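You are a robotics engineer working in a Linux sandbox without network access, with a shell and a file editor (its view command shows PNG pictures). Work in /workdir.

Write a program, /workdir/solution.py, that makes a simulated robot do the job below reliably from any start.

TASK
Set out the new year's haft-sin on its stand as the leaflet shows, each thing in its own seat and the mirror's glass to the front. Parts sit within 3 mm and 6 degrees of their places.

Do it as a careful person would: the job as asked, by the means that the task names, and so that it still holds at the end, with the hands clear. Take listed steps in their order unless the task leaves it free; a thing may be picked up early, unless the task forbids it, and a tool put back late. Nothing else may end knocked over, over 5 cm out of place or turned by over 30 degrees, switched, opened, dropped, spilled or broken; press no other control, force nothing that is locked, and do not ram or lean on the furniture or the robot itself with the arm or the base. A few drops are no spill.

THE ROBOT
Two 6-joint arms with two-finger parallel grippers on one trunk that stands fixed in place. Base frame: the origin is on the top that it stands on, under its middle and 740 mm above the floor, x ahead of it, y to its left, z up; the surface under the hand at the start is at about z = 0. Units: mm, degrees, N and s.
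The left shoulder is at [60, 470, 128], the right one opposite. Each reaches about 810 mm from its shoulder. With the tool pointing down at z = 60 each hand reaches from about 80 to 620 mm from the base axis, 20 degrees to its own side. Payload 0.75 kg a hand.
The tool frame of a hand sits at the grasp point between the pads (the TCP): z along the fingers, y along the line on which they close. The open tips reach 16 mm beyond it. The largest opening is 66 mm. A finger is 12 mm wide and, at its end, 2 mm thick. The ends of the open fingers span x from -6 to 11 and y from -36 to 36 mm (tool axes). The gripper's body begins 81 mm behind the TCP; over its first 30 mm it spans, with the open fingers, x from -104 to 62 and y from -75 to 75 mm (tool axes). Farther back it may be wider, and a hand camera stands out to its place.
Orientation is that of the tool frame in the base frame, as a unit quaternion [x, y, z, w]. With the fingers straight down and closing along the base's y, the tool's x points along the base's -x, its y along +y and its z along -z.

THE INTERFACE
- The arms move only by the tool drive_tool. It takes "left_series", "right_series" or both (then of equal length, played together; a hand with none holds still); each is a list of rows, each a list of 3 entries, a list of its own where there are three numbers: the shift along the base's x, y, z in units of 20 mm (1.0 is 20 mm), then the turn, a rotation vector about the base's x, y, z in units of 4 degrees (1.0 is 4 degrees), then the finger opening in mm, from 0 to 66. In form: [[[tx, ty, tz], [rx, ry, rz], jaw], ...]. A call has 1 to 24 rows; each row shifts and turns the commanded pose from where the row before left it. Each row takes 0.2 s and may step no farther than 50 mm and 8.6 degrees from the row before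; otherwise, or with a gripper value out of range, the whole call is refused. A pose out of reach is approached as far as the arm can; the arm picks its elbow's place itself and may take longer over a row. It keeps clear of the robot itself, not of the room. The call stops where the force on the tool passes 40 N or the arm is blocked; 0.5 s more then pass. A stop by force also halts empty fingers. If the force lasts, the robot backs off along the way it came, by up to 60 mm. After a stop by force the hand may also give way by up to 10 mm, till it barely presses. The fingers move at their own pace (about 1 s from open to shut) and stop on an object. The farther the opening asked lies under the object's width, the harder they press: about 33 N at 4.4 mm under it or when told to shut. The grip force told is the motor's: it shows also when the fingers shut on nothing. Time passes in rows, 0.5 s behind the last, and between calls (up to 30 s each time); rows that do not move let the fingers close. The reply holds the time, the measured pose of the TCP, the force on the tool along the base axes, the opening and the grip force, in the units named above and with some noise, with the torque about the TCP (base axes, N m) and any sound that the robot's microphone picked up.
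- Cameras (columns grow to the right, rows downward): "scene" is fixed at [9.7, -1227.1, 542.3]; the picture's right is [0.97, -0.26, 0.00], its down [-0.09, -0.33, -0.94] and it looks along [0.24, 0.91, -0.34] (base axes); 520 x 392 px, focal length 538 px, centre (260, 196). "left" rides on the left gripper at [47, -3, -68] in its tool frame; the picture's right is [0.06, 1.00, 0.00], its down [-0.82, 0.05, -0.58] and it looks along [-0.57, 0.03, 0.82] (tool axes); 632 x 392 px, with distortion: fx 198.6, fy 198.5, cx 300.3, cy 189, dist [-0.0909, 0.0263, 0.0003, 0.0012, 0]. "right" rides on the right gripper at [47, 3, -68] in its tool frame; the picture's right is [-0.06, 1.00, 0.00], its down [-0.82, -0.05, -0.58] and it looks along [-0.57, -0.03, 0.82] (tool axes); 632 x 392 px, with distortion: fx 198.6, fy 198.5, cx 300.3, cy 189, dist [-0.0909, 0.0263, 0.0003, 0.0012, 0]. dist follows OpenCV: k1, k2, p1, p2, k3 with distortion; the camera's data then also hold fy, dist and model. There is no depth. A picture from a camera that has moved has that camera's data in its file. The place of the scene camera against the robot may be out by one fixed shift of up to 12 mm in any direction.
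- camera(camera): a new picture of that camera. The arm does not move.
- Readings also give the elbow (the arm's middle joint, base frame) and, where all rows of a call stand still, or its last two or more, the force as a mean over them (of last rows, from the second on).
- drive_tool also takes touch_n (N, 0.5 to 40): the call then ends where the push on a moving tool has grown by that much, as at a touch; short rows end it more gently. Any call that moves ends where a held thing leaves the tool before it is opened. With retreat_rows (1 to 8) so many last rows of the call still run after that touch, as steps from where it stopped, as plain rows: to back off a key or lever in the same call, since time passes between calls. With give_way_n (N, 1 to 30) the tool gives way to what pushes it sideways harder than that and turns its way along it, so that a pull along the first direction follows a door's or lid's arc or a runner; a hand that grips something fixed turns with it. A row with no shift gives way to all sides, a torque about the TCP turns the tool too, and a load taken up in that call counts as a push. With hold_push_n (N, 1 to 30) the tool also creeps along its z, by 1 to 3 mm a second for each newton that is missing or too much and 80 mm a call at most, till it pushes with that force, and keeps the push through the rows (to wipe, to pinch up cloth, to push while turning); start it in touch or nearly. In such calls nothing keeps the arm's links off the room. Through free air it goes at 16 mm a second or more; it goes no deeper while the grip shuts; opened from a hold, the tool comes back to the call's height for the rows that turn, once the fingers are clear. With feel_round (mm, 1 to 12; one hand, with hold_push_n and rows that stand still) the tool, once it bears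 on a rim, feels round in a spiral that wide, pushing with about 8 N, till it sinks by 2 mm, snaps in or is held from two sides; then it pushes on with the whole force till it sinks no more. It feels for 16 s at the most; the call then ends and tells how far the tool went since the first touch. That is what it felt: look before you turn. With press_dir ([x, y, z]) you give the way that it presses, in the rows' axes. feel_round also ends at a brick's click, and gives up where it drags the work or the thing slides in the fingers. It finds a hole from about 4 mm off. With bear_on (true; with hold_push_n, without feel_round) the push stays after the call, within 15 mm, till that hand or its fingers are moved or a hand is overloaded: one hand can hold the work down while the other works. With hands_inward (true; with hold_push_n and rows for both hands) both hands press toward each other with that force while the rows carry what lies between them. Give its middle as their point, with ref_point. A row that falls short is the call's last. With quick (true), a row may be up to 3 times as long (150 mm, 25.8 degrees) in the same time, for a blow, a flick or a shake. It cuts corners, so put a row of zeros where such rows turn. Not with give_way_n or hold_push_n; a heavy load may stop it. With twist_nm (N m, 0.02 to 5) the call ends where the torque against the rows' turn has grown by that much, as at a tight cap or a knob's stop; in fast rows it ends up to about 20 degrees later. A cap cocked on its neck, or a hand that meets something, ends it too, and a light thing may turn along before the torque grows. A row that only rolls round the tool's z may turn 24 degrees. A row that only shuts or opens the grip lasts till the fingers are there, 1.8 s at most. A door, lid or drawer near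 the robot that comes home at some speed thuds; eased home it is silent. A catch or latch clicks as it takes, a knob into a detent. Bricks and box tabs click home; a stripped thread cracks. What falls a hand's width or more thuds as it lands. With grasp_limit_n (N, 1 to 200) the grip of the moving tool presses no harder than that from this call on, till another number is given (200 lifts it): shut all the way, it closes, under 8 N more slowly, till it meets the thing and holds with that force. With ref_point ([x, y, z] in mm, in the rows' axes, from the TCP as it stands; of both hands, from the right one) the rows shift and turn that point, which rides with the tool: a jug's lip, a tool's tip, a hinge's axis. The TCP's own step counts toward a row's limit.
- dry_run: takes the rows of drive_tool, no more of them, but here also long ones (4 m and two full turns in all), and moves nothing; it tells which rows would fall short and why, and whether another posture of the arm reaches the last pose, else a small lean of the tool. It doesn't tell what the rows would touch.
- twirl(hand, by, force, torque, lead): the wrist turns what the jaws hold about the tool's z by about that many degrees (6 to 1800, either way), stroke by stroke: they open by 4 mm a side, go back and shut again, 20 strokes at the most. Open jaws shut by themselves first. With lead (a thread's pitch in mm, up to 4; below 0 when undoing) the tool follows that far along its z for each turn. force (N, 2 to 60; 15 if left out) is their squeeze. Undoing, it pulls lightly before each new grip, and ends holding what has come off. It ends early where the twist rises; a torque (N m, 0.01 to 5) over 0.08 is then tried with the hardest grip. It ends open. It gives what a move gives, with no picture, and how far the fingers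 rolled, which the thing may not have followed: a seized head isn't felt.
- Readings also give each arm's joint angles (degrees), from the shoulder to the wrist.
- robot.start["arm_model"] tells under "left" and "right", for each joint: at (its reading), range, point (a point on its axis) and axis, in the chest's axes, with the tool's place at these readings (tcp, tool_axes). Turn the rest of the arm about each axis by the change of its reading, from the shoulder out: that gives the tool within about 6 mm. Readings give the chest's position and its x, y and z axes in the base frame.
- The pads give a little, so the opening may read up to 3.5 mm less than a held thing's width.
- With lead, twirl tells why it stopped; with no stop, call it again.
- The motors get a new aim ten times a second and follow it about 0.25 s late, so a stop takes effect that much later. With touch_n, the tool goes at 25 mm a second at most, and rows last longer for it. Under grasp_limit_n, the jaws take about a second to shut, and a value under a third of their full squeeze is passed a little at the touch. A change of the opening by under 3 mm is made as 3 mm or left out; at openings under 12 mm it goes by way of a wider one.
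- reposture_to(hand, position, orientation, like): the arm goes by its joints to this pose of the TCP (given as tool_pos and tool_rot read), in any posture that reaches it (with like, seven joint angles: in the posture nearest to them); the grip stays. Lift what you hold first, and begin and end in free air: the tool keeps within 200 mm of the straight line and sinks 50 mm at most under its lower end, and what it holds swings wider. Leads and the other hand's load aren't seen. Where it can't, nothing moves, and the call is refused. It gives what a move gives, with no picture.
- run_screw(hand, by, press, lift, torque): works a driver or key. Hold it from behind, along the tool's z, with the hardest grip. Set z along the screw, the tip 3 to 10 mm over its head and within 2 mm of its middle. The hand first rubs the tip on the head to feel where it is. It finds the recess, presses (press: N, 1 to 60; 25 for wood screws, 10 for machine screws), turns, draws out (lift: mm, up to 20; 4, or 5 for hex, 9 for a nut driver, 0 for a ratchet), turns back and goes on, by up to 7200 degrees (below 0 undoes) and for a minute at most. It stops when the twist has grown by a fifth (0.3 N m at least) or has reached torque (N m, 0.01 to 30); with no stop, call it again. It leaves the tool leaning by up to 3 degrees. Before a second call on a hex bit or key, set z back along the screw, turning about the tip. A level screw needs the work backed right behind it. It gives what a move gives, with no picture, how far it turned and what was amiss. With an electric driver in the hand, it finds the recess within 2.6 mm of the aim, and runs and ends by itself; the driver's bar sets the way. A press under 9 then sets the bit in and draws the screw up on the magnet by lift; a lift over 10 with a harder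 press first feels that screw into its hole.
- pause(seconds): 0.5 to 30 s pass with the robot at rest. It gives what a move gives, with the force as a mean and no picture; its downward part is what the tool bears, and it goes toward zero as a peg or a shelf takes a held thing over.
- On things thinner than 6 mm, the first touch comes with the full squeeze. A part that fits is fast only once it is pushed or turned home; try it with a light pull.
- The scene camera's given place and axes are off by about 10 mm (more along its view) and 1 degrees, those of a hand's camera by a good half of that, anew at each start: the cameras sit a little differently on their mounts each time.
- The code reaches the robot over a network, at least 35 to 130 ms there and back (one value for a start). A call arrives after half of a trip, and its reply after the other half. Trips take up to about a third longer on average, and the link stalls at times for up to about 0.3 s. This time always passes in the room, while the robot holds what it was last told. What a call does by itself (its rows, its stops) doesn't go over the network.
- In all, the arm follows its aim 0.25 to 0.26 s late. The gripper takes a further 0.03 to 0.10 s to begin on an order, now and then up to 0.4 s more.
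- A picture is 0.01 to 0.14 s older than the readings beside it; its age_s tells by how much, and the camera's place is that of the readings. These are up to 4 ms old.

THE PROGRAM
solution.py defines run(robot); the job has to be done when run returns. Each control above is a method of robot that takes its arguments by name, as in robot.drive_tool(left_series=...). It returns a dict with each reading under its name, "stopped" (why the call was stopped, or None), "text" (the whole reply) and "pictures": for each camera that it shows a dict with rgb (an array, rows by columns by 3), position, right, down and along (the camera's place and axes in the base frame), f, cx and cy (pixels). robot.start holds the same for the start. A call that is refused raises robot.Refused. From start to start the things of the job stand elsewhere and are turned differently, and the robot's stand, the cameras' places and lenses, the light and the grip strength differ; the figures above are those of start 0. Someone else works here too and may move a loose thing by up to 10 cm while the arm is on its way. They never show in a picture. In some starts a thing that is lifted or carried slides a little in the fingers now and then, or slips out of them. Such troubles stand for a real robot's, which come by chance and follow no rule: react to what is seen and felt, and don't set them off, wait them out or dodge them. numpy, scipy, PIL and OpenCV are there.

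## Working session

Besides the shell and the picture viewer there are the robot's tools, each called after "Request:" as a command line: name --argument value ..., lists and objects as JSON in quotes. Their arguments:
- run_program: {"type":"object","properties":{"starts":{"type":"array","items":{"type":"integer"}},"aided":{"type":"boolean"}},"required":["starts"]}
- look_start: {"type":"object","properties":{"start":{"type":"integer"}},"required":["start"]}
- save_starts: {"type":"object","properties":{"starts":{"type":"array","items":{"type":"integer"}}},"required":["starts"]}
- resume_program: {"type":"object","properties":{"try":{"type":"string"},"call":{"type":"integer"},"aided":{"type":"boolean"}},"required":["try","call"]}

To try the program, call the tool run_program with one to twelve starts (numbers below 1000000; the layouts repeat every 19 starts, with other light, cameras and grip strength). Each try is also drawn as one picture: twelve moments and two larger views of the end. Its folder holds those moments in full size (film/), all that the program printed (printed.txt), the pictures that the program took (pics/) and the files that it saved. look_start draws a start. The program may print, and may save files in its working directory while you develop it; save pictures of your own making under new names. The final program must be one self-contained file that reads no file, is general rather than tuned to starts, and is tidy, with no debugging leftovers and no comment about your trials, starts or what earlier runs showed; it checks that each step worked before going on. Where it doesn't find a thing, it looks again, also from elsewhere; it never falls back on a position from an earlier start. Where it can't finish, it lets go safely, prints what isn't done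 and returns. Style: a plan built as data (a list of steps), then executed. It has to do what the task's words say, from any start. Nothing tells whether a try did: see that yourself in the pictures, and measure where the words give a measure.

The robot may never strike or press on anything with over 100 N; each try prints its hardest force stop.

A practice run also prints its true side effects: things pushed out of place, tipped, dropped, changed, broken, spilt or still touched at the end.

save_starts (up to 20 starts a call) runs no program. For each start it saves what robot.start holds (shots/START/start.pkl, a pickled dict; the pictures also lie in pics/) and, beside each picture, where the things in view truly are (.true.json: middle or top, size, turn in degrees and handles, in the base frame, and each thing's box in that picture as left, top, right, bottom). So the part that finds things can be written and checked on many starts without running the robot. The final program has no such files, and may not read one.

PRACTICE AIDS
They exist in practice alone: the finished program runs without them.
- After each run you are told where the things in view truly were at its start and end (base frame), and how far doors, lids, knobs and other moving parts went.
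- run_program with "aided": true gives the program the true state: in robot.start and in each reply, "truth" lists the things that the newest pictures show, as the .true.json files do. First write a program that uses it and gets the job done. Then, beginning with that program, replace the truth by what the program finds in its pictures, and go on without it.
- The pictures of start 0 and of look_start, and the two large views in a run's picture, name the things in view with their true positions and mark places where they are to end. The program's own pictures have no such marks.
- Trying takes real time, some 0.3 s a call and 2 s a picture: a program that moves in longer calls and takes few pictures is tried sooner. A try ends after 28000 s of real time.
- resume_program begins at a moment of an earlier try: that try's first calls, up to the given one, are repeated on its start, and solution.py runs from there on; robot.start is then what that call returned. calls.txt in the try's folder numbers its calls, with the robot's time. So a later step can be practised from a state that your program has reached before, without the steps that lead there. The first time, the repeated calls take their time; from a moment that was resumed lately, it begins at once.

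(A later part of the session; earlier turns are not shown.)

View /workdir/v/a.png

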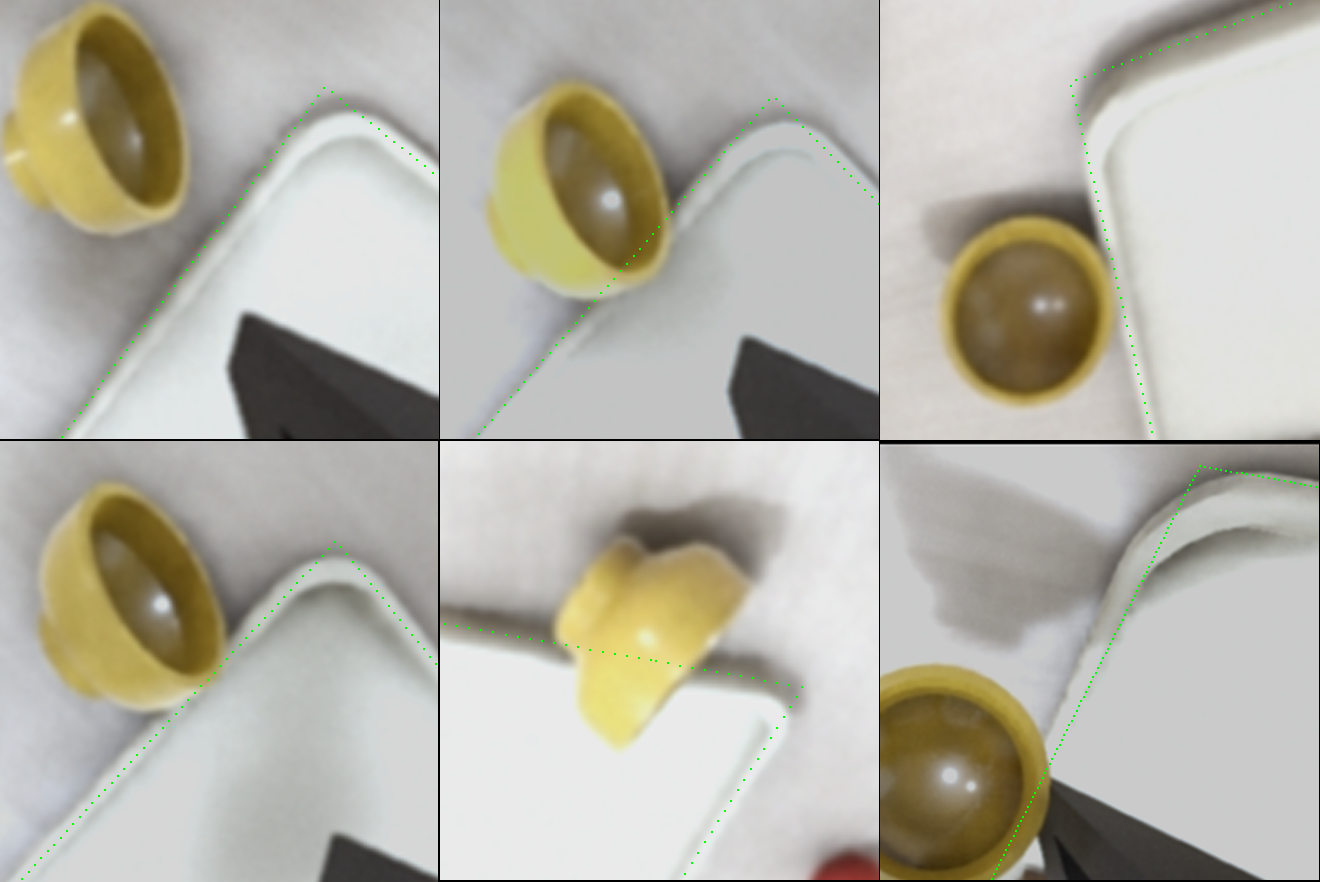

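```bash
cd /workdir; wc -l src/*.py; cat src/a_geom.py src/b_shape.py
```

```text
   137 src/a_geom.py
   243 src/b_shape.py
   279 src/c_view.py
   203 src/d_arm.py
   214 src/e_see.py
   190 src/f_plan.py
   201 src/g_work.py
   337 src/h_hand.py
   281 src/i_job.py
  2085 total
"""Sets out the haft-sin on its stand, step by step as the leaflet shows.

Each arm first calibrates itself and its camera on the stand and on its own
fingers.  Things are found by their colours, measured by fitting their outlines
to the hand cameras' pictures, and looked at again before they are gripped,
in the hand, and in their seats.  Units: mm, degrees, N.
"""
import copy
import itertools
from contextlib import suppress
from dataclasses import dataclass, field, replace
from functools import lru_cache

import cv2
import numpy as np
from scipy.optimize import least_squares
from scipy.spatial.transform import Rotation

# ------------------------------------------------------------------ geometry

X, Y, Z = np.eye(3)
ORIGIN = np.zeros(3)


def turn(axis, degrees):
    """Rotation matrices about an axis, one for each angle given."""
    x, y, z = axis
    cross = np.array([[0, -z, y], [z, 0, -x], [-y, x, 0]])
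    angle = np.radians(degrees)[..., None, None]
    return np.eye(3) + np.sin(angle) * cross + (1 - np.cos(angle)) * (cross @ cross)


def from_rotvec(vector):
    return Rotation.from_rotvec(vector, degrees=True).as_matrix()


def to_rotvec(matrix):
    return Rotation.from_matrix(matrix).as_rotvec(degrees=True)


def frame(position=(0, 0, 0), rotation=np.eye(3)):
    """4 x 4 poses from positions and rotation matrices."""
    batch = np.broadcast_shapes(np.shape(position)[:-1], np.shape(rotation)[:-2])
    pose = np.zeros(batch + (4, 4))
    pose[..., :3, :3], pose[..., :3, 3], pose[..., 3, 3] = rotation, position, 1
    return pose


inverse = np.linalg.inv
length = np.linalg.norm


def carry(pose, points):
    """Points given in a pose's own axes, in the axes that the pose is given in."""
    points = np.asarray(points, float)
    if points.ndim == 1:
        return pose[..., :3, :3] @ points + pose[..., :3, 3]
    return points @ np.swapaxes(pose[..., :3, :3], -1, -2) + pose[..., None, :3, 3]


def shifted(pose, shift):
    return frame(shift) @ pose


def nudged(pose, step, pivot=ORIGIN):
    """The pose shifted by step[:3] and turned by step[3:] about a point of its own."""
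    rotation = from_rotvec(step[..., 3:]) @ pose[..., :3, :3]
    return frame(carry(pose, pivot) + step[..., :3] - rotation @ pivot, rotation)


def offset(pose, origin, pivot=ORIGIN):
    """The step that nudges origin to pose."""
    turned = pose[..., :3, :3] @ np.swapaxes(origin[..., :3, :3], -1, -2)
    return np.concatenate([carry(pose, pivot) - carry(origin, pivot), to_rotvec(turned)], -1)


def angle_between(a, b):
    return np.degrees(np.arccos(np.clip(a @ b / length(a) / length(b), -1, 1)))


def righting(axis, to=Z):
    """The least rotation that lays one unit vector along another."""
    normal = np.cross(axis, to)
    if length(normal) < 1e-9:
        return np.eye(3) if axis @ to > 0 else turn(X, 180)
    return turn(normal / length(normal), angle_between(axis, to))


def pointing(heading, lean):
    """Tool rotation: fingers down, leaning by `lean` toward the compass `heading`."""
    return turn(Z, heading) @ turn(Y, 180 - np.asarray(lean, float))


# ---------------------------------------------------------------- kinematics

UPPER_ARM = np.array([59.55, 0, 300])
FOREARM, HAND = 300.0, 199.7
JOINT_LOW = np.array([-165, -80, 32, -100, 18, -165])
JOINT_HIGH = np.array([165, 65, 172, 100, 121, 165])


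class Linkage:
    """An arm's nominal geometry; `sense` is the way its waist and rolls count."""

    def __init__(self, shoulder, sense):
        self.shoulder, self.sense = np.array(shoulder, float), sense

    def forward(self, joints):
        waist, lift, elbow, roll, pitch, twist = np.moveaxis(joints, -1, 0)
        upper = turn(Z, self.sense * waist) @ turn(Y, lift)
        fore = upper @ turn(Y, elbow)
        hand = fore @ turn(Z, self.sense * roll) @ turn(Y, pitch) @ turn(Z, self.sense * twist)
        tip = self.shoulder + upper @ UPPER_ARM + fore[..., 2] * FOREARM + hand[..., 2] * HAND
        return frame(tip, hand)

    def elbow(self, joints):
        return self.shoulder + turn(Z, self.sense * joints[..., 0]) @ turn(Y, joints[..., 1]) @ UPPER_ARM

    def solve(self, pose):
        """Joint angles for tool poses; the elbow comes out straight beyond reach."""
        wrist = pose[..., :3, 3] - pose[..., :3, 2] * HAND - self.shoulder
        upper = length(UPPER_ARM)
        kink = np.degrees(np.arctan2(UPPER_ARM[0], UPPER_ARM[2]))
        span = length(wrist, axis=-1).clip(10, upper + FOREARM - 1e-6)
        heading = np.degrees(np.arctan2(wrist[..., 1], wrist[..., 0]))
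        slope = np.arctan2(length(wrist[..., :2], axis=-1), wrist[..., 2])
        at_shoulder = np.arccos((upper ** 2 + span ** 2 - FOREARM ** 2) / (2 * upper * span))
        at_elbow = np.arccos((upper ** 2 + FOREARM ** 2 - span ** 2) / (2 * upper * FOREARM))
        lift, elbow = np.degrees(slope - at_shoulder) - kink, 180 - np.degrees(at_elbow) + kink
        hand = np.swapaxes(turn(Z, heading) @ turn(Y, lift + elbow), -1, -2) @ pose[..., :3, :3]
        roll = np.degrees(np.arctan2(hand[..., 1, 2], hand[..., 0, 2]))
        pitch = np.degrees(np.arccos(hand[..., 2, 2].clip(-1, 1)))
        twist = np.degrees(np.arctan2(hand[..., 2, 1], -hand[..., 2, 0]))
        return np.stack([self.sense * heading, lift, elbow,
                         self.sense * roll, pitch, self.sense * twist], -1)


# -------------------------------------------------------------------- shapes

@dataclass(eq=False)
class Piece:
    """A convex part of a thing, or a flat patch (decal) on such a part."""
    points: np.ndarray
    colour: str
    decals: list = field(default_factory=list)
    dark: bool = False      # it looks darker than whatever lies round it
    crisp: bool = True      # its border with the thing's other pieces shows
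    floor: float = -np.inf  # its outline is only true above this height,
    mouth: float = 0        # or where it is seen through an opening of this radius there

    def faces(self, eye):
        a, b, c = self.points[np.arange(3) * len(self.points) // 3]
        return np.cross(b - a, c - a) @ (eye - a) > 0

    def shows(self, points, eye):
        shown = points[:, 2] > self.floor
        if self.mouth and eye[2] > self.floor:
            level = points + (eye - points) * (self.floor - points[:, 2:]) / (eye[2] - points[:, 2:])
            shown |= length(level[:, :2], axis=1) < self.mouth
        return shown


def sunk(shape, depth, mouth=0):
    """A shape whose lowest part is down in a seat."""
    return [replace(piece, floor=max(piece.floor, depth), mouth=mouth, decals=sunk(piece.decals, depth, mouth))
            for piece in shape]


def ring(radius, z, x=0.0, y=0.0, count=40):
    angles = np.arange(count) * 2 * np.pi / count
    return np.c_[x + radius * np.cos(angles), y + radius * np.sin(angles), np.full(count, z)]


def lathed(colour, *profile, at=(0, 0), decals=(), **looks):
    """A piece turned about an upright axis through (radius, height) points."""
    return Piece(np.vstack([ring(*point, *at) for point in profile]), colour, list(decals), **looks)


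def polygon(*corners):
    """Points along a polygon's sides, close enough together to be cut off behind a camera."""
    corners = np.array(corners, float)
    return np.vstack([np.linspace(a, b, int(length(b - a) / 10) + 1, endpoint=False)
                      for a, b in zip(corners, np.roll(corners, -1, 0))])


def rectangle(x0, x1, y0, y1, z):
    return polygon((x0, y0, z), (x1, y0, z), (x1, y1, z), (x0, y1, z))


def block(colour, x0, x1, y0, y1, z0, z1, decals=(), **looks):
    top = rectangle(x0, x1, y0, y1, z1)
    return Piece(np.vstack([rectangle(x0, x1, y0, y1, z0), top]), colour,
                 [Piece(top, colour), *decals], **looks)


def finger_shape(jaw, sections):
    """Both fingers from (z, x from, x to, inner y, outer y) cuts, y beyond the opening."""
    points = np.array([(x, jaw / 2 + y, z) for z, x0, x1, y0, y1 in sections
                       for x in (x0, x1) for y in (y0, y1)])
    return [Piece(points * [1, side, 1], "finger", dark=True, floor=sections[-1][0] + 2)
            for side in (1, -1)]


def arch(x, *corners):
    """The corners of a pointed arch that faces the front, from its (y, z) corners on one side."""
    return np.array([(x, -y, z) for y, z in corners] + [(x, y, z) for y, z in corners[-2::-1]])


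def mirror_shape():
    rim = [(49.3, 19), (49.3, 100.5), (35.3, 128), (0, 149.8)]
    glass = arch(-5.8, (41.3, 26), (41.3, 96.7), (29.5, 120), (0, 138.7))
    return [Piece(np.vstack([arch(x, *rim) for x in (-5.8, 5.8)]), "gold",
                  [Piece(glass, "any", floor=30)], floor=24)]


def garlic_shape():
    """Eight cloves under a neck."""
    angles = np.radians(np.linspace(-22.5, 22.5, 5))
    ridge = np.c_[np.cos(angles), np.sin(angles), 0 * angles] * (1 + 0.046 * np.cos(8 * angles))[:, None]
    profile = [(0, 0), (8.9, 0), (16.7, 5.6), (19.8, 14.3), (16.5, 25.1), (5.7, 32.6)]
    clove = np.vstack([radius * ridge + z * Z for radius, z in profile])
    return ([Piece(carry(frame(rotation=turn(Z, 45 * number)), clove), "lilac", crisp=False) for number in range(8)]
            + [lathed("lilac", profile[-1], (2.8, 40.2), crisp=False)])


def stand_shape():
    def hole(outline):
        return Piece(outline, "wood", dark=True)

    board = [hole(ring(SEAT_RADIUS, BOARD_TOP, x, y)) for x, ys in BOWL_ROWS for y in ys]
    step = [hole(ring(SEAT_RADIUS, STEP_TOP, BACK_ROW, side * STICK_Y)) for side in (1, -1)]
    slot = hole(rectangle(BACK_ROW - 4.1, BACK_ROW + 4.1, -25.3, 25.3, STEP_TOP))
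    cups = [lathed("gold", (8, 25), (20.2, 38), (20.2, 39.7), at=(0, side * CUP_Y), floor=36)
            for side in (1, -1)]
    return [block("wood", -108, 108, -168, 168, TRAY_TOP, BOARD_TOP, board, dark=True, floor=10),
            block("wood", 44.1, 108, -168, 168, BOARD_TOP, STEP_TOP, step + [slot], dark=True), *cups]


FINGERTIP = [(14.7, -1.0, 8.8, 0, 1.7), (-20, -13.9, 15.6, 3.6, 17.5)]
FINGER_PARTS = [[FINGERTIP[0], (-36, -19.8, 19, 5.2, 25)],
                [(-32, -19, 19, 4.8, 25), (-45, -24, 26, 5, 45), (-75, -34, 26, 6, 50)]]

# The stand, in its own axes: origin on the table under its middle, x to its back.
TRAY_TOP, BOARD_TOP, STEP_TOP = 6.0, 23.7, 41.5
FRONT_ROW, MIDDLE_ROW, BACK_ROW = -73.9, -3.9, 76.1
BOWL_ROWS = [(FRONT_ROW, (-114, -38, 38, 114)), (MIDDLE_ROW, (-76, 0, 76))]
SEAT_RADIUS, SEAT_DEPTH, STICK_Y, CUP_Y = 16.4, 8.5, 122.1, 142.0
STAND = stand_shape()


@dataclass(eq=False)
class Kind:
    """A kind of thing, in its own axes: origin under its foot, z up."""
    name: str
    shape: list
    signs: list          # (colour, points) to know it by; "not red" is for points round it
    radius: float
    height: float
    hold: float          # the height at which it is gripped
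    width: float         # how wide it is there
    squeeze: float       # the force that it is gripped with
    count: int = 1
    round: bool = True
    stands: bool = True  # without a holder or a seat
    spins: tuple = (0,)  # turns about its axis that make it look different
    holds: tuple = ()    # other heights at which it can be gripped once it has fallen

    @property
    def points(self):
        return np.vstack([piece.points for piece in self.shape])

    @property
    def body(self):
        """Signs that hold however it lies: points all through it, and its telling colours."""
        colours = {p.colour for piece in self.shape for p in (piece, *piece.decals)} - {"any", "white", "brown"}
        inner = np.vstack([0.8 * piece.points + 0.2 * piece.points.mean(0) for piece in self.shape])
        return [(" or ".join(sorted(colours)), inner[np.linspace(0, len(inner) - 1, 53).astype(int)])]

    def resting(self, rotation):
        """Its pose on a level floor, turned like this, with its middle over the origin."""
        middle = rotation[:, 2] * self.height / 2
        return frame((-middle[0], -middle[1], -(self.points @ rotation[2]).min()), rotation)

    def rests(self):
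        """A round thing's poses on a level floor: upright, and on each side that it may come to lie on."""
        radii, heights = length(self.points[:, :2], axis=1), self.points[:, 2]
        hull = cv2.convexHull(np.float32(np.c_[np.r_[radii, -radii], np.r_[heights, heights]]))[:, 0]
        tilts = {round(np.degrees(np.arctan2(up, out)) / 8) * 8
                 for out, up in np.roll(hull, -1, 0) - hull if up >= 0 and np.hypot(out, up) > 4.5}
        return [self.resting(turn(Z, heading) @ turn(Y, tilt))
                for tilt in tilts | {0} for heading in (range(0, 360, 10) if 0 < tilt < 175 else [0])]


def spots(*rings):
    return np.vstack([ring(radius, z, count=12 if radius > 5 else 3) for radius, z in rings])


def bowl(name, glaze, filling, height=34, *heap):
    rim = [Piece(ring(28.1, 34.2), glaze), Piece(ring(24.9, 34.2), filling, dark=filling in ("wine", "grass"))]
    shape = [lathed(glaze, (15.8, 0.3), (15.8, 9.8), crisp=False),
             lathed(glaze, (15.8, 9.8), (26.1, 17), (28.1, 22), (28.1, 34.2), decals=rim), *heap]
    signs = [(filling, spots((5, 34), (18, 34))), (glaze, spots((26.5, 34))),
             ("not " + filling, spots((40, 34)))]
    return Kind(name, shape, signs, 28.3, height, hold=27, width=56.2, squeeze=28)


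def egg(name, paint):
    heights, radii = [0, 4, 10, 17, 25, 33, 40, 45, 48], [7, 12, 16.8, 18.9, 18.7, 16.2, 13, 8.4, 2]
    cuts = [0, 14.8, 17.8, 22.7, 27.1, 34.3, 36.5, 48]
    shape = [lathed(colour, *[(np.interp(z, heights, radii), z)
                              for z in [low, high] + [z for z in heights if low < z < high]])
             for colour, low, high in zip([paint, "gold"] * 4, cuts, cuts[1:])]
    signs = [(paint, spots((2, 42), (9, 41))), ("not " + paint, spots((26, 28)))]
    return Kind(name, shape, signs, 19, 48, hold=20, width=37.8, squeeze=22)


APPLE = Kind("apple", [lathed("red", (8.7, 0), (17.9, 8.6), (21.2, 20), (19, 33)),
                       lathed("red", (19, 33), (10.6, 38.8)), lathed("any", (0.9, 36), (0.9, 42), dark=True)],
             [("red", spots((4, 30), (12, 28), (18, 24))), ("not red", spots((28, 22)))],
             21.3, 42, hold=27, width=41, squeeze=18)
GARLIC = Kind("garlic", garlic_shape(),
              [("lilac", spots((4, 24), (10, 20), (16, 16))), ("not lilac", spots((27, 16)))],
              21, 40, hold=21.5, width=39, squeeze=18, spins=np.arange(0, 45, 7.5))
STICK = Kind("candlestick",
             [lathed("gold", (15.8, 0), (15.8, 8), crisp=False, decals=[Piece(ring(15.8, 8), "gold")]),
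              lathed("gold", (7, 14), (8.1, 22), (6.2, 32), crisp=False),
              lathed("gold", (6.2, 32), (9.2, 41), (6, 46), crisp=False),
              lathed("gold", (17, 48.5), (17, 50.5)),
              lathed("gold", (10.6, 50.5), (10.6, 66.5), crisp=False,
                     decals=[Piece(ring(10.6, 66.5), "gold"), Piece(ring(6.9, 64.5), "any", dark=True)])],
             [("gold", spots((2, 25), (13, 50))), ("gold", spots((11, 4))), ("gold", spots((9, 65))),
              ("not gold", spots((25, 56)))],
             17, 67, hold=61, width=21.2, squeeze=25, count=2, holds=(24,))
CANDLE = Kind("candle", [lathed("red", (5.9, 0), (6.2, 77.5), (2.4, 85.3))],
              [("red", spots((2, 55), (2, 75))), ("red", spots((2, 28), (2, 40))),
               ("not red", spots((16, 75)))],
              6.5, 90, hold=66, width=12.4, squeeze=18, count=2, stands=False, holds=(50, 34))
MIRROR = Kind("mirror", mirror_shape(),
              [("gold", arch(0, (31, 124), (15, 135), (0, 144))),
               ("gold", [(0, 45, z) for z in range(40, 110, 15)]),
               ("gold", [(0, -45, z) for z in range(40, 110, 15)])],
              50, 150, hold=140, width=11.6, squeeze=33, round=False, stands=False)
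COIN_BOWL = bowl("coin bowl", "blue", "gold", 37)
SUMAC_BOWL = bowl("sumac bowl", "white", "wine", 41)
PURPLE_BOWL = bowl("purple bowl", "purple", "purple")
YELLOW_BOWL = bowl("yellow bowl", "gold", "gold")
PUDDING_BOWL = bowl("pudding bowl", "pink", "brown")
OLEASTER_BOWL = bowl("oleaster bowl", "green", "brown", 42)
SPROUT_BOWL = bowl("sprout bowl", "teal", "grass", 62,
                   lathed("pink", (22.5, 42), (22.5, 45.4), decals=[Piece(ring(22.5, 45.4), "grass", dark=True)]),
                   lathed("grass", (21, 45.4), (23, 60), floor=np.inf))
RED_EGG, BLUE_EGG = egg("red egg", "red"), egg("blue egg", "blue")
KINDS = [STICK, CANDLE, MIRROR, OLEASTER_BOWL, SPROUT_BOWL, PUDDING_BOWL, BLUE_EGG, RED_EGG,
         PURPLE_BOWL, COIN_BOWL, YELLOW_BOWL, SUMAC_BOWL, GARLIC, APPLE]


@dataclass(eq=False)
class Thing:
    """A thing in the room, and where it was last seen."""
    kind: Kind
    pose: np.ndarray
    home: np.ndarray = None  # its pose when it last stood beside the stand

    @property
    def place(self):
        return self.pose[:3, 3]

    @property
    def middle(self):
        return carry(self.pose, Z * self.kind.height / 2)

    @property
    def heights(self):
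        return carry(self.pose, self.kind.points)[:, 2]

    @property
    def toppled(self):
        return bool(angle_between(self.pose[:3, 2], Z) > 20)
```

```bash
cd /workdir; cat src/c_view.py src/d_arm.py
```

```text
# ------------------------------------------------------------------ pictures

# Hue, saturation and value, with the table as white.
COLOURS = {
    "red": ((-10, 9), (0.42, 1), (0.45, 2)),
    "gold": ((35, 52), (0.33, 1), (0.45, 2)),
    "green": ((110, 150), (0.16, 1), (0.5, 2)),
    "grass": ((72, 150), (0.28, 1), (0, 0.62)),
    "teal": ((175, 198), (0.2, 1), (0.45, 2)),
    "blue": ((212, 234), (0.2, 1), (0.4, 2)),
    "purple": ((254, 282), (0.22, 1), (0, 2)),
    "lilac": ((240, 310), (0.035, 0.16), (0.55, 2)),
    "pink": ((305, 352), (0.09, 0.3), (0.8, 2)),
    "wine": ((330, 351), (0.2, 0.7), (0, 0.75)),
    "brown": ((5, 26), (0.22, 0.7), (0, 0.85)),
    "wood": ((10, 27), (0.16, 0.8), (0, 1.0)),
    "white": ((0, 360), (0, 0.13), (0.8, 2)),
}
TONES = np.float32([[0.35, 1.2, 0.4], [0.45, -1.2, 0.4], [0.2, 0, -0.8]])  # brightness and two tints


def within(values, low, high):
    """1 between two bounds, fading to 0 a third beyond either."""
    return np.minimum(3 * values / max(low, 1e-6) - 2, 4 - 3 * values / high).clip(0, 1)


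class View:
    """A hand camera's picture, undistorted, and the pose it was taken from."""

    BORDER = np.array([24, 16])

    def __init__(self, picture, joints, jaw):
        self.joints, self.jaw = joints, jaw
        self.pose = self.tool = None
        self.focal = np.array([picture["f"], picture.get("fy", picture["f"])])
        centre = np.array([picture["cx"], picture["cy"]])
        self.centre = centre + self.BORDER
        raw = np.asarray(picture["rgb"], np.float32) / 255
        self.size = np.array(raw.shape[1::-1]) + 2 * self.BORDER
        lens = [np.c_[np.r_[np.diag(self.focal), [[0, 0]]], np.r_[c, 1]] for c in (centre, self.centre)]
        maps = cv2.initUndistortRectifyMap(lens[0], np.array(picture.get("dist", [0.] * 5), float),
                                           None, lens[1], tuple(self.size.tolist()), cv2.CV_32FC1)
        self.inside = cv2.remap(np.ones(raw.shape[:2], np.uint8), *maps, cv2.INTER_NEAREST)
        rgb = cv2.remap(raw, *maps, cv2.INTER_CUBIC, borderMode=cv2.BORDER_REPLICATE)
        white = self.white(raw)
        rgb = cv2.GaussianBlur(rgb / white, (0, 0), 0.6).clip(0.01, 1 / white.max())  # burnt out is no tint
        self.tones = rgb @ TONES
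        self.hsv = cv2.cvtColor(rgb, cv2.COLOR_RGB2HSV).astype(np.float16)

    @staticmethod
    def white(raw):
        """The colour of the pale table and tray in this picture."""
        pixels = cv2.blur(raw, (5, 5))[::4, ::4].reshape(-1, 3)
        top, bottom = pixels.max(1), pixels.min(1)
        pale = (bottom > 0.68 * top) & (top > 0.55 * np.percentile(top, 95))
        if pale.sum() < 50:
            return np.float32([0.8, 0.8, 0.8])
        unclipped = pale & (top < 0.97)
        tinted = pixels[unclipped if unclipped.sum() > 50 else pale]
        tint = np.median(tinted / tinted.mean(1, keepdims=True), 0)
        return (tint * np.median(pixels[pale].mean(1))).astype(np.float32)

    def like(self, colour, pixels):
        """How much each of these pixels looks like a named colour, from 0 to 1."""
        hue, saturation, value = np.moveaxis(lookup(self.hsv, pixels).astype(np.float32), -1, 0)
        (first, last), saturations, values = COLOURS[colour]
        off_hue = abs((hue - (first + last) / 2 + 180) % 360 - 180) - (last - first) / 2
        return (1 - off_hue / 8).clip(0, 1) * within(saturation, *saturations) * within(value, *values)

    def agreement(self, pixels, pieces):
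        """From 0.4 to 1: whether each pixel has the colour of its piece."""
        colours, found = np.array([piece.colour for piece in pieces]), np.full(pixels.shape[:-1], 0.5)
        for colour in COLOURS.keys() & set(colours):
            found[..., colours == colour] = self.like(colour, pixels[..., colours == colour, :])
        return 0.4 + 0.6 * found

    def pixels(self, local):
        """Pixels of points given in the camera's own axes."""
        return local[..., :2] / np.maximum(local[..., 2:], 1e-3) * self.focal + self.centre

    def project(self, points):
        return self.pixels(carry(inverse(self.pose), points))

    def on_level(self, pixels, height):
        """Where the rays through these pixels meet a level plane."""
        flat = (np.asarray(pixels, float) - self.centre) / self.focal
        rays = np.concatenate([flat, np.ones(flat.shape[:-1] + (1,))], -1) @ self.pose[:3, :3].T
        eye = self.pose[:3, 3]
        return eye + rays * (height - eye[2]) / np.minimum(rays[..., 2:], -1e-3)

    def hulls(self, shape, pose):
        """(piece, its hull in pixels, the hull's corners on the thing), back to front."""
        local = inverse(self.pose) @ pose
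        eye = inverse(local)[:3, 3]
        for solid in sorted(shape, key=lambda s: -abs(s.points[:, 2].mean() - eye[2])):
            for piece in [solid] + [d for d in solid.decals if d.faces(eye)]:
                seen = carry(local, piece.points)
                ahead = seen[:, 2] > 3
                if ahead.sum() >= 3:
                    pixels = self.pixels(seen[ahead])
                    order = cv2.convexHull(pixels.astype(np.float32), returnPoints=False)[:, 0]
                    yield piece, pixels[order], piece.points[ahead][order]

    def paint(self, hulls):
        """A picture of which hull lies on top at each pixel, counted from 1."""
        labels = np.zeros(self.size[::-1], np.uint8)
        for number, (_, pixels, _) in enumerate(hulls, 1):
            cv2.fillConvexPoly(labels, np.rint(pixels * 16).astype(np.int32), number % 256 or 1, shift=4)
        return labels

    def unhidden(self, bodies=()):
        """The pixels that neither the fingers nor these (shape, pose) bodies cover."""
        bodies = list(bodies) + [(finger_shape(self.jaw, part), self.tool) for part in FINGER_PARTS]
        covered = self.paint(h for shape, pose in bodies for h in self.hulls(shape, pose))
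        free = (self.inside > 0) & (covered == 0)
        return cv2.erode(free.astype(np.uint8), np.ones((7, 7), np.uint8), borderValue=0)

    def outline(self, shape, pose, free, spacing=3.0):
        """Visible edge points on the thing, their outward normals and their pieces."""
        hulls = list(self.hulls(shape, pose))
        labels, local = self.paint(hulls), inverse(self.pose) @ pose
        found = [(np.zeros((0, 3)), np.zeros((0, 2)), np.zeros(0, object))]
        for number, (piece, pixels, corners) in enumerate(hulls, 1):
            sides = np.roll(pixels, -1, 0) - pixels
            spans = length(sides, axis=1) + 1e-9
            along = np.arange(0, spans.sum(), spacing)
            side = np.searchsorted(np.cumsum(spans), along, side="right")
            part = (along - (np.cumsum(spans) - spans)[side]) / spans[side]
            after = (side + 1) % len(pixels)
            depth = carry(local, corners)[:, 2]
            weight = part / depth[after] / (part / depth[after] + (1 - part) / depth[side])
            points = corners[side] + (corners[after] - corners[side]) * weight[:, None]
            normals = sides[side, ::-1] * [1, -1] / spans[side, None]
            at = pixels[side] + sides[side] * part[:, None]
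            inner = lookup(labels, at - 1.2 * normals).astype(int)
            outer = lookup(labels, at + 1.7 * normals)
            own = (inner >= number) & (inner <= number + len(piece.decals))
            keep = own & (outer < number) & (lookup(free, at) > 0) & piece.shows(points, inverse(local)[:3, 3])
            if not piece.crisp:
                keep &= outer == 0
            found.append((points[keep], normals[keep], np.full(keep.sum(), piece, object)))
        return [np.concatenate(column) for column in zip(*found)]

    @lru_cache(maxsize=6)
    def slopes(self, blur):
        """The brightness's two slopes, and the products of the slopes of all three tones."""
        soft = cv2.GaussianBlur(self.tones, (0, 0), blur)
        across, down = (cv2.Sobel(soft, cv2.CV_32F, *way, scale=blur / 3) for way in ((1, 0), (0, 1)))
        products = [(a * b) @ np.ones(3, np.float32) for a, b in ((across, across), (across, down), (down, down))]
        return [across[..., 0].copy(), down[..., 0].copy(), *products]

    def contrast(self, pixels, normals, dark, blur):
        """How clearly an edge runs through each pixel, square to its normal, from 0 to 1."""
        at, (u, v) = pixels.astype(np.float32), normals.T.astype(np.float32)
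        x, y, xx, xy, yy = (cv2.remap(image, at, None, cv2.INTER_LINEAR) for image in self.slopes(blur))
        square = (u * u * xx + 2 * u * v * xy + v * v * yy).clip(0)
        strength = np.where(dark, u * x + v * y, np.sqrt(square)) - np.sqrt((xx + yy - square).clip(0))
        return strength.clip(0) / (abs(strength) + 0.1)

    def edges(self, pixels, normals, dark, reach):
        """Distance along each normal to the likeliest edge, and that edge's strength."""
        steps = np.arange(-reach - 1.5, reach + 1.51, 0.5)
        at = (pixels[:, None] + normals[:, None] * steps[:, None]).astype(np.float32)
        tones = cv2.remap(self.tones, at, None, cv2.INTER_LINEAR, borderMode=cv2.BORDER_REPLICATE)
        slope, steps = tones[:, 4:] - tones[:, :-4], steps[2:-2]
        slope = np.where(dark[:, None], slope[..., 0], length(slope, axis=2))
        middle = slope[:, 1:-1]
        peak = (middle >= slope[:, :-2]) & (middle > slope[:, 2:]) & (middle > 0.02)
        merit = peak * np.sqrt(middle.clip(0, 0.4)) * np.exp(-(steps[1:-1] / reach) ** 2)
        rows, best = np.arange(len(pixels)), merit.argmax(1) + 1
        before, top, after = (slope[rows, best + k] for k in (-1, 0, 1))
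        finer = (0.25 * (before - after) / np.minimum(before - 2 * top + after, -1e-9)).clip(-0.5, 0.5)
        return steps[best] + finer, top * (merit.max(1) > 0)


def lookup(image, pixels):
    """The image's values at the nearest pixels; zero beyond its border."""
    column, row = np.moveaxis(np.rint(pixels).astype(int), -1, 0)
    inside = (column >= 0) & (column < image.shape[1]) & (row >= 0) & (row < image.shape[0])
    values = image[row * inside, column * inside]
    values[~inside] = 0
    return values


@dataclass
class Fit:
    """A pose fitted to edges, what they tell of it, and how many agree in place and in colour."""
    pose: np.ndarray
    information: np.ndarray
    hits: int = 0
    share: float = 0.0
    merit: float = 0.0


def best_of(fits):
    return max(fits, key=lambda fit: fit.merit)


def surest(fit, freer):
    """A fit, unless one that was left more freedom is clearly better."""
    return freer if freer.merit > fit.merit + 0.1 * fit.hits + 3 else fit


def edge_scores(looks, shape, guess, poses, blur):
    """How well the outlines for poses near a guess lie on the pictures' edges."""
    scores = -1e-6 * length(offset(poses, guess), axis=1)
    for view, free in looks:
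        points, normals, pieces = view.outline(shape, guess, free, spacing=2 + 2 * blur)
        if len(points):
            pixels = view.pixels(carry(inverse(view.pose) @ poses, points))
            dark = np.array([piece.dark for piece in pieces])
            scores += (view.contrast(pixels, normals, dark, blur) * lookup(free, pixels)
                       * view.agreement(pixels - 1.5 * normals, pieces)).sum(1)
    return scores


def area_scores(looks, shape, guess, poses, pivot):
    """How many patches have the right colour, less those that don't, for a shape shifted from a guess."""
    scores = np.zeros(len(poses))
    for view, free in looks:
        hulls = list(view.hulls(shape, guess))
        labels = view.paint(hulls)[::3, ::3]
        shifts = view.project(carry(poses, pivot)) - view.project(carry(guess, pivot))
        for number, (piece, _, _) in enumerate(hulls, 1):
            if piece.colour not in ("any", "white"):
                pixels = 3 * np.argwhere(labels == number)[:, ::-1] + shifts[:, None]
                scores += ((view.like(piece.colour, pixels) - 0.4) * lookup(free, pixels)).sum(1)
    return scores


def ranked(looks, shape, guess, poses, blur):
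    return poses[np.argsort(-edge_scores(looks, shape, guess, poses, blur))]


def lattice(spans, spacings):
    """Every step, in three shifts and three turns, on a grid within the spans."""
    counts = np.ceil(np.array(spans) / spacings - 0.25).astype(int)
    return np.array(list(itertools.product(*[range(-n, n + 1) for n in counts]))) * spacings


def fit_edges(looks, shape, guess, spread, reaches, anchor=None, pivot=ORIGIN):
    """Moves a shape till its outline lies on the edges in (view, free mask) looks.

    `spread` tells how far, in three shifts and three turns about the pivot, the
    pose may stray from `anchor` (the guess, if none is given).
    """
    pose, prior = guess, np.diag(1 / np.square(np.array(spread, float)))
    anchor = guess if anchor is None else anchor
    for reach in reaches:
        marks = []
        for view, free in looks:
            points, normals, pieces = view.outline(shape, pose, free)
            if len(points):
                pixels = view.project(carry(pose, points))
                dark = np.array([piece.dark for piece in pieces])
                distance, strength = view.edges(pixels, normals, dark, reach)
                edge = (pixels * normals).sum(1) + distance
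                coloured = view.agreement(pixels + normals * (distance[:, None] - 1.5), pieces)
                marks.append((view, points, normals, edge, np.minimum(strength / 0.12, 1), coloured))
        if not marks:
            return Fit(guess, np.zeros((6, 6)))
        for _ in range(3):
            information, pull = np.zeros((6, 6)), prior @ offset(anchor, pose, pivot)
            hits = total = merit = 0
            for view, points, normals, edge, weight, coloured in marks:
                world = carry(pose, points)
                local = carry(inverse(view.pose), world)
                across = normals * view.focal / local[:, 2:]
                slope = np.c_[across, -(across * local[:, :2]).sum(1) / local[:, 2]] @ view.pose[:3, :3].T
                jacobian = np.c_[slope, np.radians(np.cross(world - carry(pose, pivot), slope))]
                error = edge - (view.pixels(local) * normals).sum(1)
                trust = weight / (1 + (error / (0.3 * reach)) ** 2) ** 2
                information += jacobian.T @ (jacobian * trust[:, None])
                pull += jacobian.T @ (trust * error)
                hits, total = hits + int(((abs(error) < 0.9) & (weight > 0)).sum()), total + len(error)
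                merit += coloured @ (np.sqrt(weight) * np.exp(-error ** 2))
            pose = nudged(pose, np.linalg.solve(information + prior, pull), pivot)
    return Fit(pose, information, hits, hits / total, merit)


# ---------------------------------------------------------------------- arms

class Trouble(Exception):
    """A move or a step didn't go as it should."""


class NoWay(Trouble):
    """A move wasn't begun, for want of room."""


# How far an arm may be out: joint zeros, place of its base, shift and turn of its camera.
FLAW_SPREAD = np.array([2, 1, 1, 4, 4, 5, 10, 10, 4, 6, 6, 6, 0.6, 0.6, 0.6])
LEARNING = np.array([0.25, 0.4, 0.45, 0.25, 0.3, 0.25])  # how much of a joint's miss is put down to sag
OPEN = 66.0


def trailing(joints):
    """By how many degrees gravity pulls each joint off its aim, and friction holds it back."""
    _, lift, elbow, roll, pitch, _ = np.radians(joints).T
    hand = np.sin(lift + elbow) * np.cos(pitch) + np.cos(lift + elbow) * np.sin(pitch) * np.cos(roll)
    weight = 0.2 * np.cos(lift) + np.sin(lift) + 0.75 * np.sin(lift + elbow) + 0.13 * hand
    gravity = np.outer(weight, [0, 0.9, 0, 0, 0, 0]) + np.outer(hand, [0, 0, 0.1, 0, 0.58, 0]) + [0, 0, 0.5, 0, 0, 0]
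    return gravity, np.outer(abs(weight), [0, 0.48, 0, 0, 0, 0]) + [0.28, 0.08, 0.42, 0.1, 0.08, 0.25]


def camera_pose(picture):
    axes = np.array([picture[axis] for axis in ("right", "down", "along")]).T
    return frame(picture["position"], Rotation.from_matrix(axes).as_matrix())


class Arm:
    """An arm and its camera; it drives to true poses despite friction and false readings."""

    def __init__(self, robot, side):
        self.robot, self.side = robot, side
        model = robot.start["arm_model"][side]
        self.linkage = Linkage(np.add(robot.start["chest position"], model["point"][1]),
                               np.sign(model["axis"][0][2]))
        self.flaws, self.sag = np.zeros(len(FLAW_SPREAD)), np.zeros(6)
        self.correction = np.eye(4)              # of the tool's pose, by the latest sight of the stand
        self.jaw = self.clamped = OPEN           # the opening asked for, and that at which the load was gripped
        self.load = None
        self.grip = self.first_grip = np.eye(4)  # the load's pose in the tool, now and as it was taken
        self.read(robot.pause(seconds=1))
        self.command, self.adrift = self.linkage.forward(self.joints), True  # adrift: it is only a guess
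        self.mount = inverse(self.command) @ camera_pose(self.picture())

    def read(self, reply):
        """Takes up a reply; the tool's place refines the joints' rounded angles."""
        joints = np.delete(reply[self.side + "_joint angles"], 2)
        tips = self.linkage.forward(joints + np.eye(7, 6) * 0.01)[:, :3, 3]
        slope = (tips[:6] - tips[6]).T / 0.01
        miss = reply[self.side + "_tool_pos"] - tips[6]
        self.joints = joints + slope.T @ np.linalg.solve(slope @ slope.T + np.eye(3), miss)
        self.opening = reply[self.side + "_opening"]
        if self.load:
            self.load.pose = self.tool @ self.grip

    def tool_at(self, joints, flaws=None):
        flaws = self.flaws if flaws is None else flaws
        return self.correction @ shifted(self.linkage.forward(joints + flaws[:6]), flaws[6:9])

    def eye(self, flaws=None):
        """The camera's true pose in the tool's axes."""
        return nudged(self.mount, (self.flaws if flaws is None else flaws)[9:])

    def joints_for(self, poses):
        return self.linkage.solve(shifted(inverse(self.correction) @ poses, -self.flaws[6:9])) - self.flaws[:6]

    @property
    def tool(self):
        return self.tool_at(self.joints)

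    @property
    def slipped(self):
        return self.load and self.opening < max(self.clamped - 6, 2)

    def picture(self):
        return self.robot.camera(camera=self.side)["pictures"][self.side]

    def look(self):
        view = View(self.picture(), self.joints, self.opening)
        dump(self) #D
        return self.locate(view)

    def locate(self, view):
        view.tool = self.tool_at(view.joints)
        view.pose = view.tool @ self.eye()
        return view

    def call(self, control, **arguments):
        """Calls a control that moves this arm; it is a Trouble if that stops or falls short."""
        reply = control(**arguments)
        self.read(reply)
        complaint = (self.slipped and f"the {self.load.kind.name} has slipped out" or reply["stopped"]
                     or "out of reach" in reply["text"] and "a pose is out of reach")
        if complaint:
            self.command = self.linkage.forward(self.joints) if reply["stopped"] else self.holding()
            self.adrift = True
            raise Trouble(f"{self.side} arm: {complaint}")

    def reposture(self, pose):
        """Goes to a pose by the joints if it can, after which the commanded pose is known exactly."""
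        with suppress(self.robot.Refused):
            self.call(self.robot.reposture_to, hand=self.side, position=list(pose[:3, 3]),
                      orientation=list(Rotation.from_matrix(pose[:3, :3]).as_quat()),
                      like=list(np.insert(self.linkage.solve(pose), 2, 0)))
            self.command, self.adrift = pose, False
        if self.adrift: note('  reposture refused',self.joints) #D

    def holding(self):
        """The commanded pose that keeps the arm where it is."""
        return self.linkage.forward(self.joints + self.sag - trailing(self.joints[None])[0][0])

    def anchor(self):
        """In free air, makes sure of the commanded pose if it is only a guess."""
        if self.adrift:
            self.reposture(self.holding())

    def send(self, commands, jaw=None, still=2, **options):
        """Plays commanded poses, one to a row, and then rests for some rows."""
        self.jaw = self.jaw if jaw is None else float(np.clip(jaw, 0, OPEN))
        rows = []
        for pose in commands:
            step, self.command = offset(pose, self.command), pose
            count = int(max(length(step[:3]) / 45, length(step[3:]) / 8)) + 1
            rows += [[list(step[:3] / 20 / count), list(step[3:] / 4 / count), self.jaw]] * count
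        rows += [[[0, 0, 0], [0, 0, 0], self.jaw]] * still
        for first in range(0, len(rows), 24):
            self.call(self.robot.drive_tool, **{self.side + "_series": rows[first:first + 24]}, **options)

    def steer(self, path, still=2, free=True):
        """Drives through joint angles, leading each joint by its sag and friction.

        After a move through free air, what is left of the miss corrects the sag.
        """
        path = np.atleast_2d(path)
        steps = np.diff(np.vstack([self.joints, path]), axis=0)
        way = np.sign(steps) * (abs(steps) > 0.01)
        gravity, friction = trailing(path)
        self.send(self.linkage.forward(path + self.sag - gravity + friction * way), still=still)
        if free and not self.adrift:
            self.sag += LEARNING * (path[-1] - self.joints).clip(-1, 1) * abs(way[-1])

    def glide(self, goal, pace=9, free=True):
        """Drives straight to a pose, by about `pace` mm to a row."""
        step = offset(goal, self.tool)
        rows = int(length(step * np.repeat([1, 4], 3)) / pace) + 2
        self.steer(self.joints_for(nudged(self.tool, np.outer(np.arange(1, rows + 1) / rows, step))), free=free)

    def set_jaw(self, jaw, **options):
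        self.send([], jaw, still=3, **options)

    def feel_round(self):
        """Feels in a spiral for the seat on whose rim the load bears, and presses it in."""
        with suppress(Trouble):  # to find the seat counts as a stop
            self.send([], still=3, hold_push_n=4, feel_round=4.5, press_dir=[0, 0, -1])
            self.command, self.adrift = self.holding(), True
        note('  felt',Rec.last['stopped'],[l for l in Rec.last['text'].split('\n') if 'went' in l]) #D

    def at_height(self, joints, point, height):
        """These joint angles with the shoulder turned to bring a point of the tool to a height."""
        joints = np.array(joints)
        for _ in range(3):
            here = carry(self.tool_at(joints), point)
            lever = length(here[:2] - self.linkage.shoulder[:2])
            joints[1] += np.degrees((here[2] - height) / lever)
        return joints

    def landing(self, joints, point, height):
        return carry(self.tool_at(self.at_height(joints, point, height)), point)[:2]

    def line_up(self, pose, point, rise, tolerance):
        """Hovers so that the shoulder alone can then lower a point of the tool to its place.

        Friction makes the big joints coarse, so the last trimming is left to the wrist.
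        """
        goal = carry(pose, point)
        hover = self.at_height(self.joints_for(pose), point, goal[2] + rise)
        for attempt in range(7):
            landing = self.landing(self.joints, point, goal[2])
            miss, wanted = goal[:2] - landing, self.joints.copy()
            astray = abs(hover - self.joints) > [0.3, np.inf, 0.6, 1.5, 1.5, 0.7]
            too_high = carry(self.tool, point)[2] - goal[2] - rise
            note('  line',miss,'dz',too_high,'dq',hover-self.joints) #D
            if astray.any():
                wanted = np.where(astray | (abs(hover - self.joints) > 0.15), hover, wanted)
            elif length(miss) > tolerance + 0.05 * attempt:
                slope = np.array([self.landing(self.joints + step, point, goal[2]) - landing
                                  for step in np.eye(6)[3:5]]).T
                wanted[3:5] += slope.T @ np.linalg.solve(slope @ slope.T + 0.1 * np.eye(2), miss)
            elif abs(too_high) < 0.4 * rise:
                return
            level = self.at_height(wanted, point, goal[2] + rise)
            wanted[1] = level[1] if abs(level[1] - self.joints[1]) > 0.03 * rise else self.joints[1]
            self.steer(np.linspace(self.joints, wanted, int(abs(wanted - self.joints).max() / 1.2) + 2)[1:])

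    def lower(self, point, height):
        """Lowers a point of the tool by the shoulder alone; returns the height that it gets to."""
        rows = int(abs(carry(self.tool, point)[2] - height) / 3) + 2
        self.steer(np.linspace(self.joints, self.at_height(self.joints, point, height), rows + 1)[1:], free=False)
        return carry(self.tool, point)[2]
```

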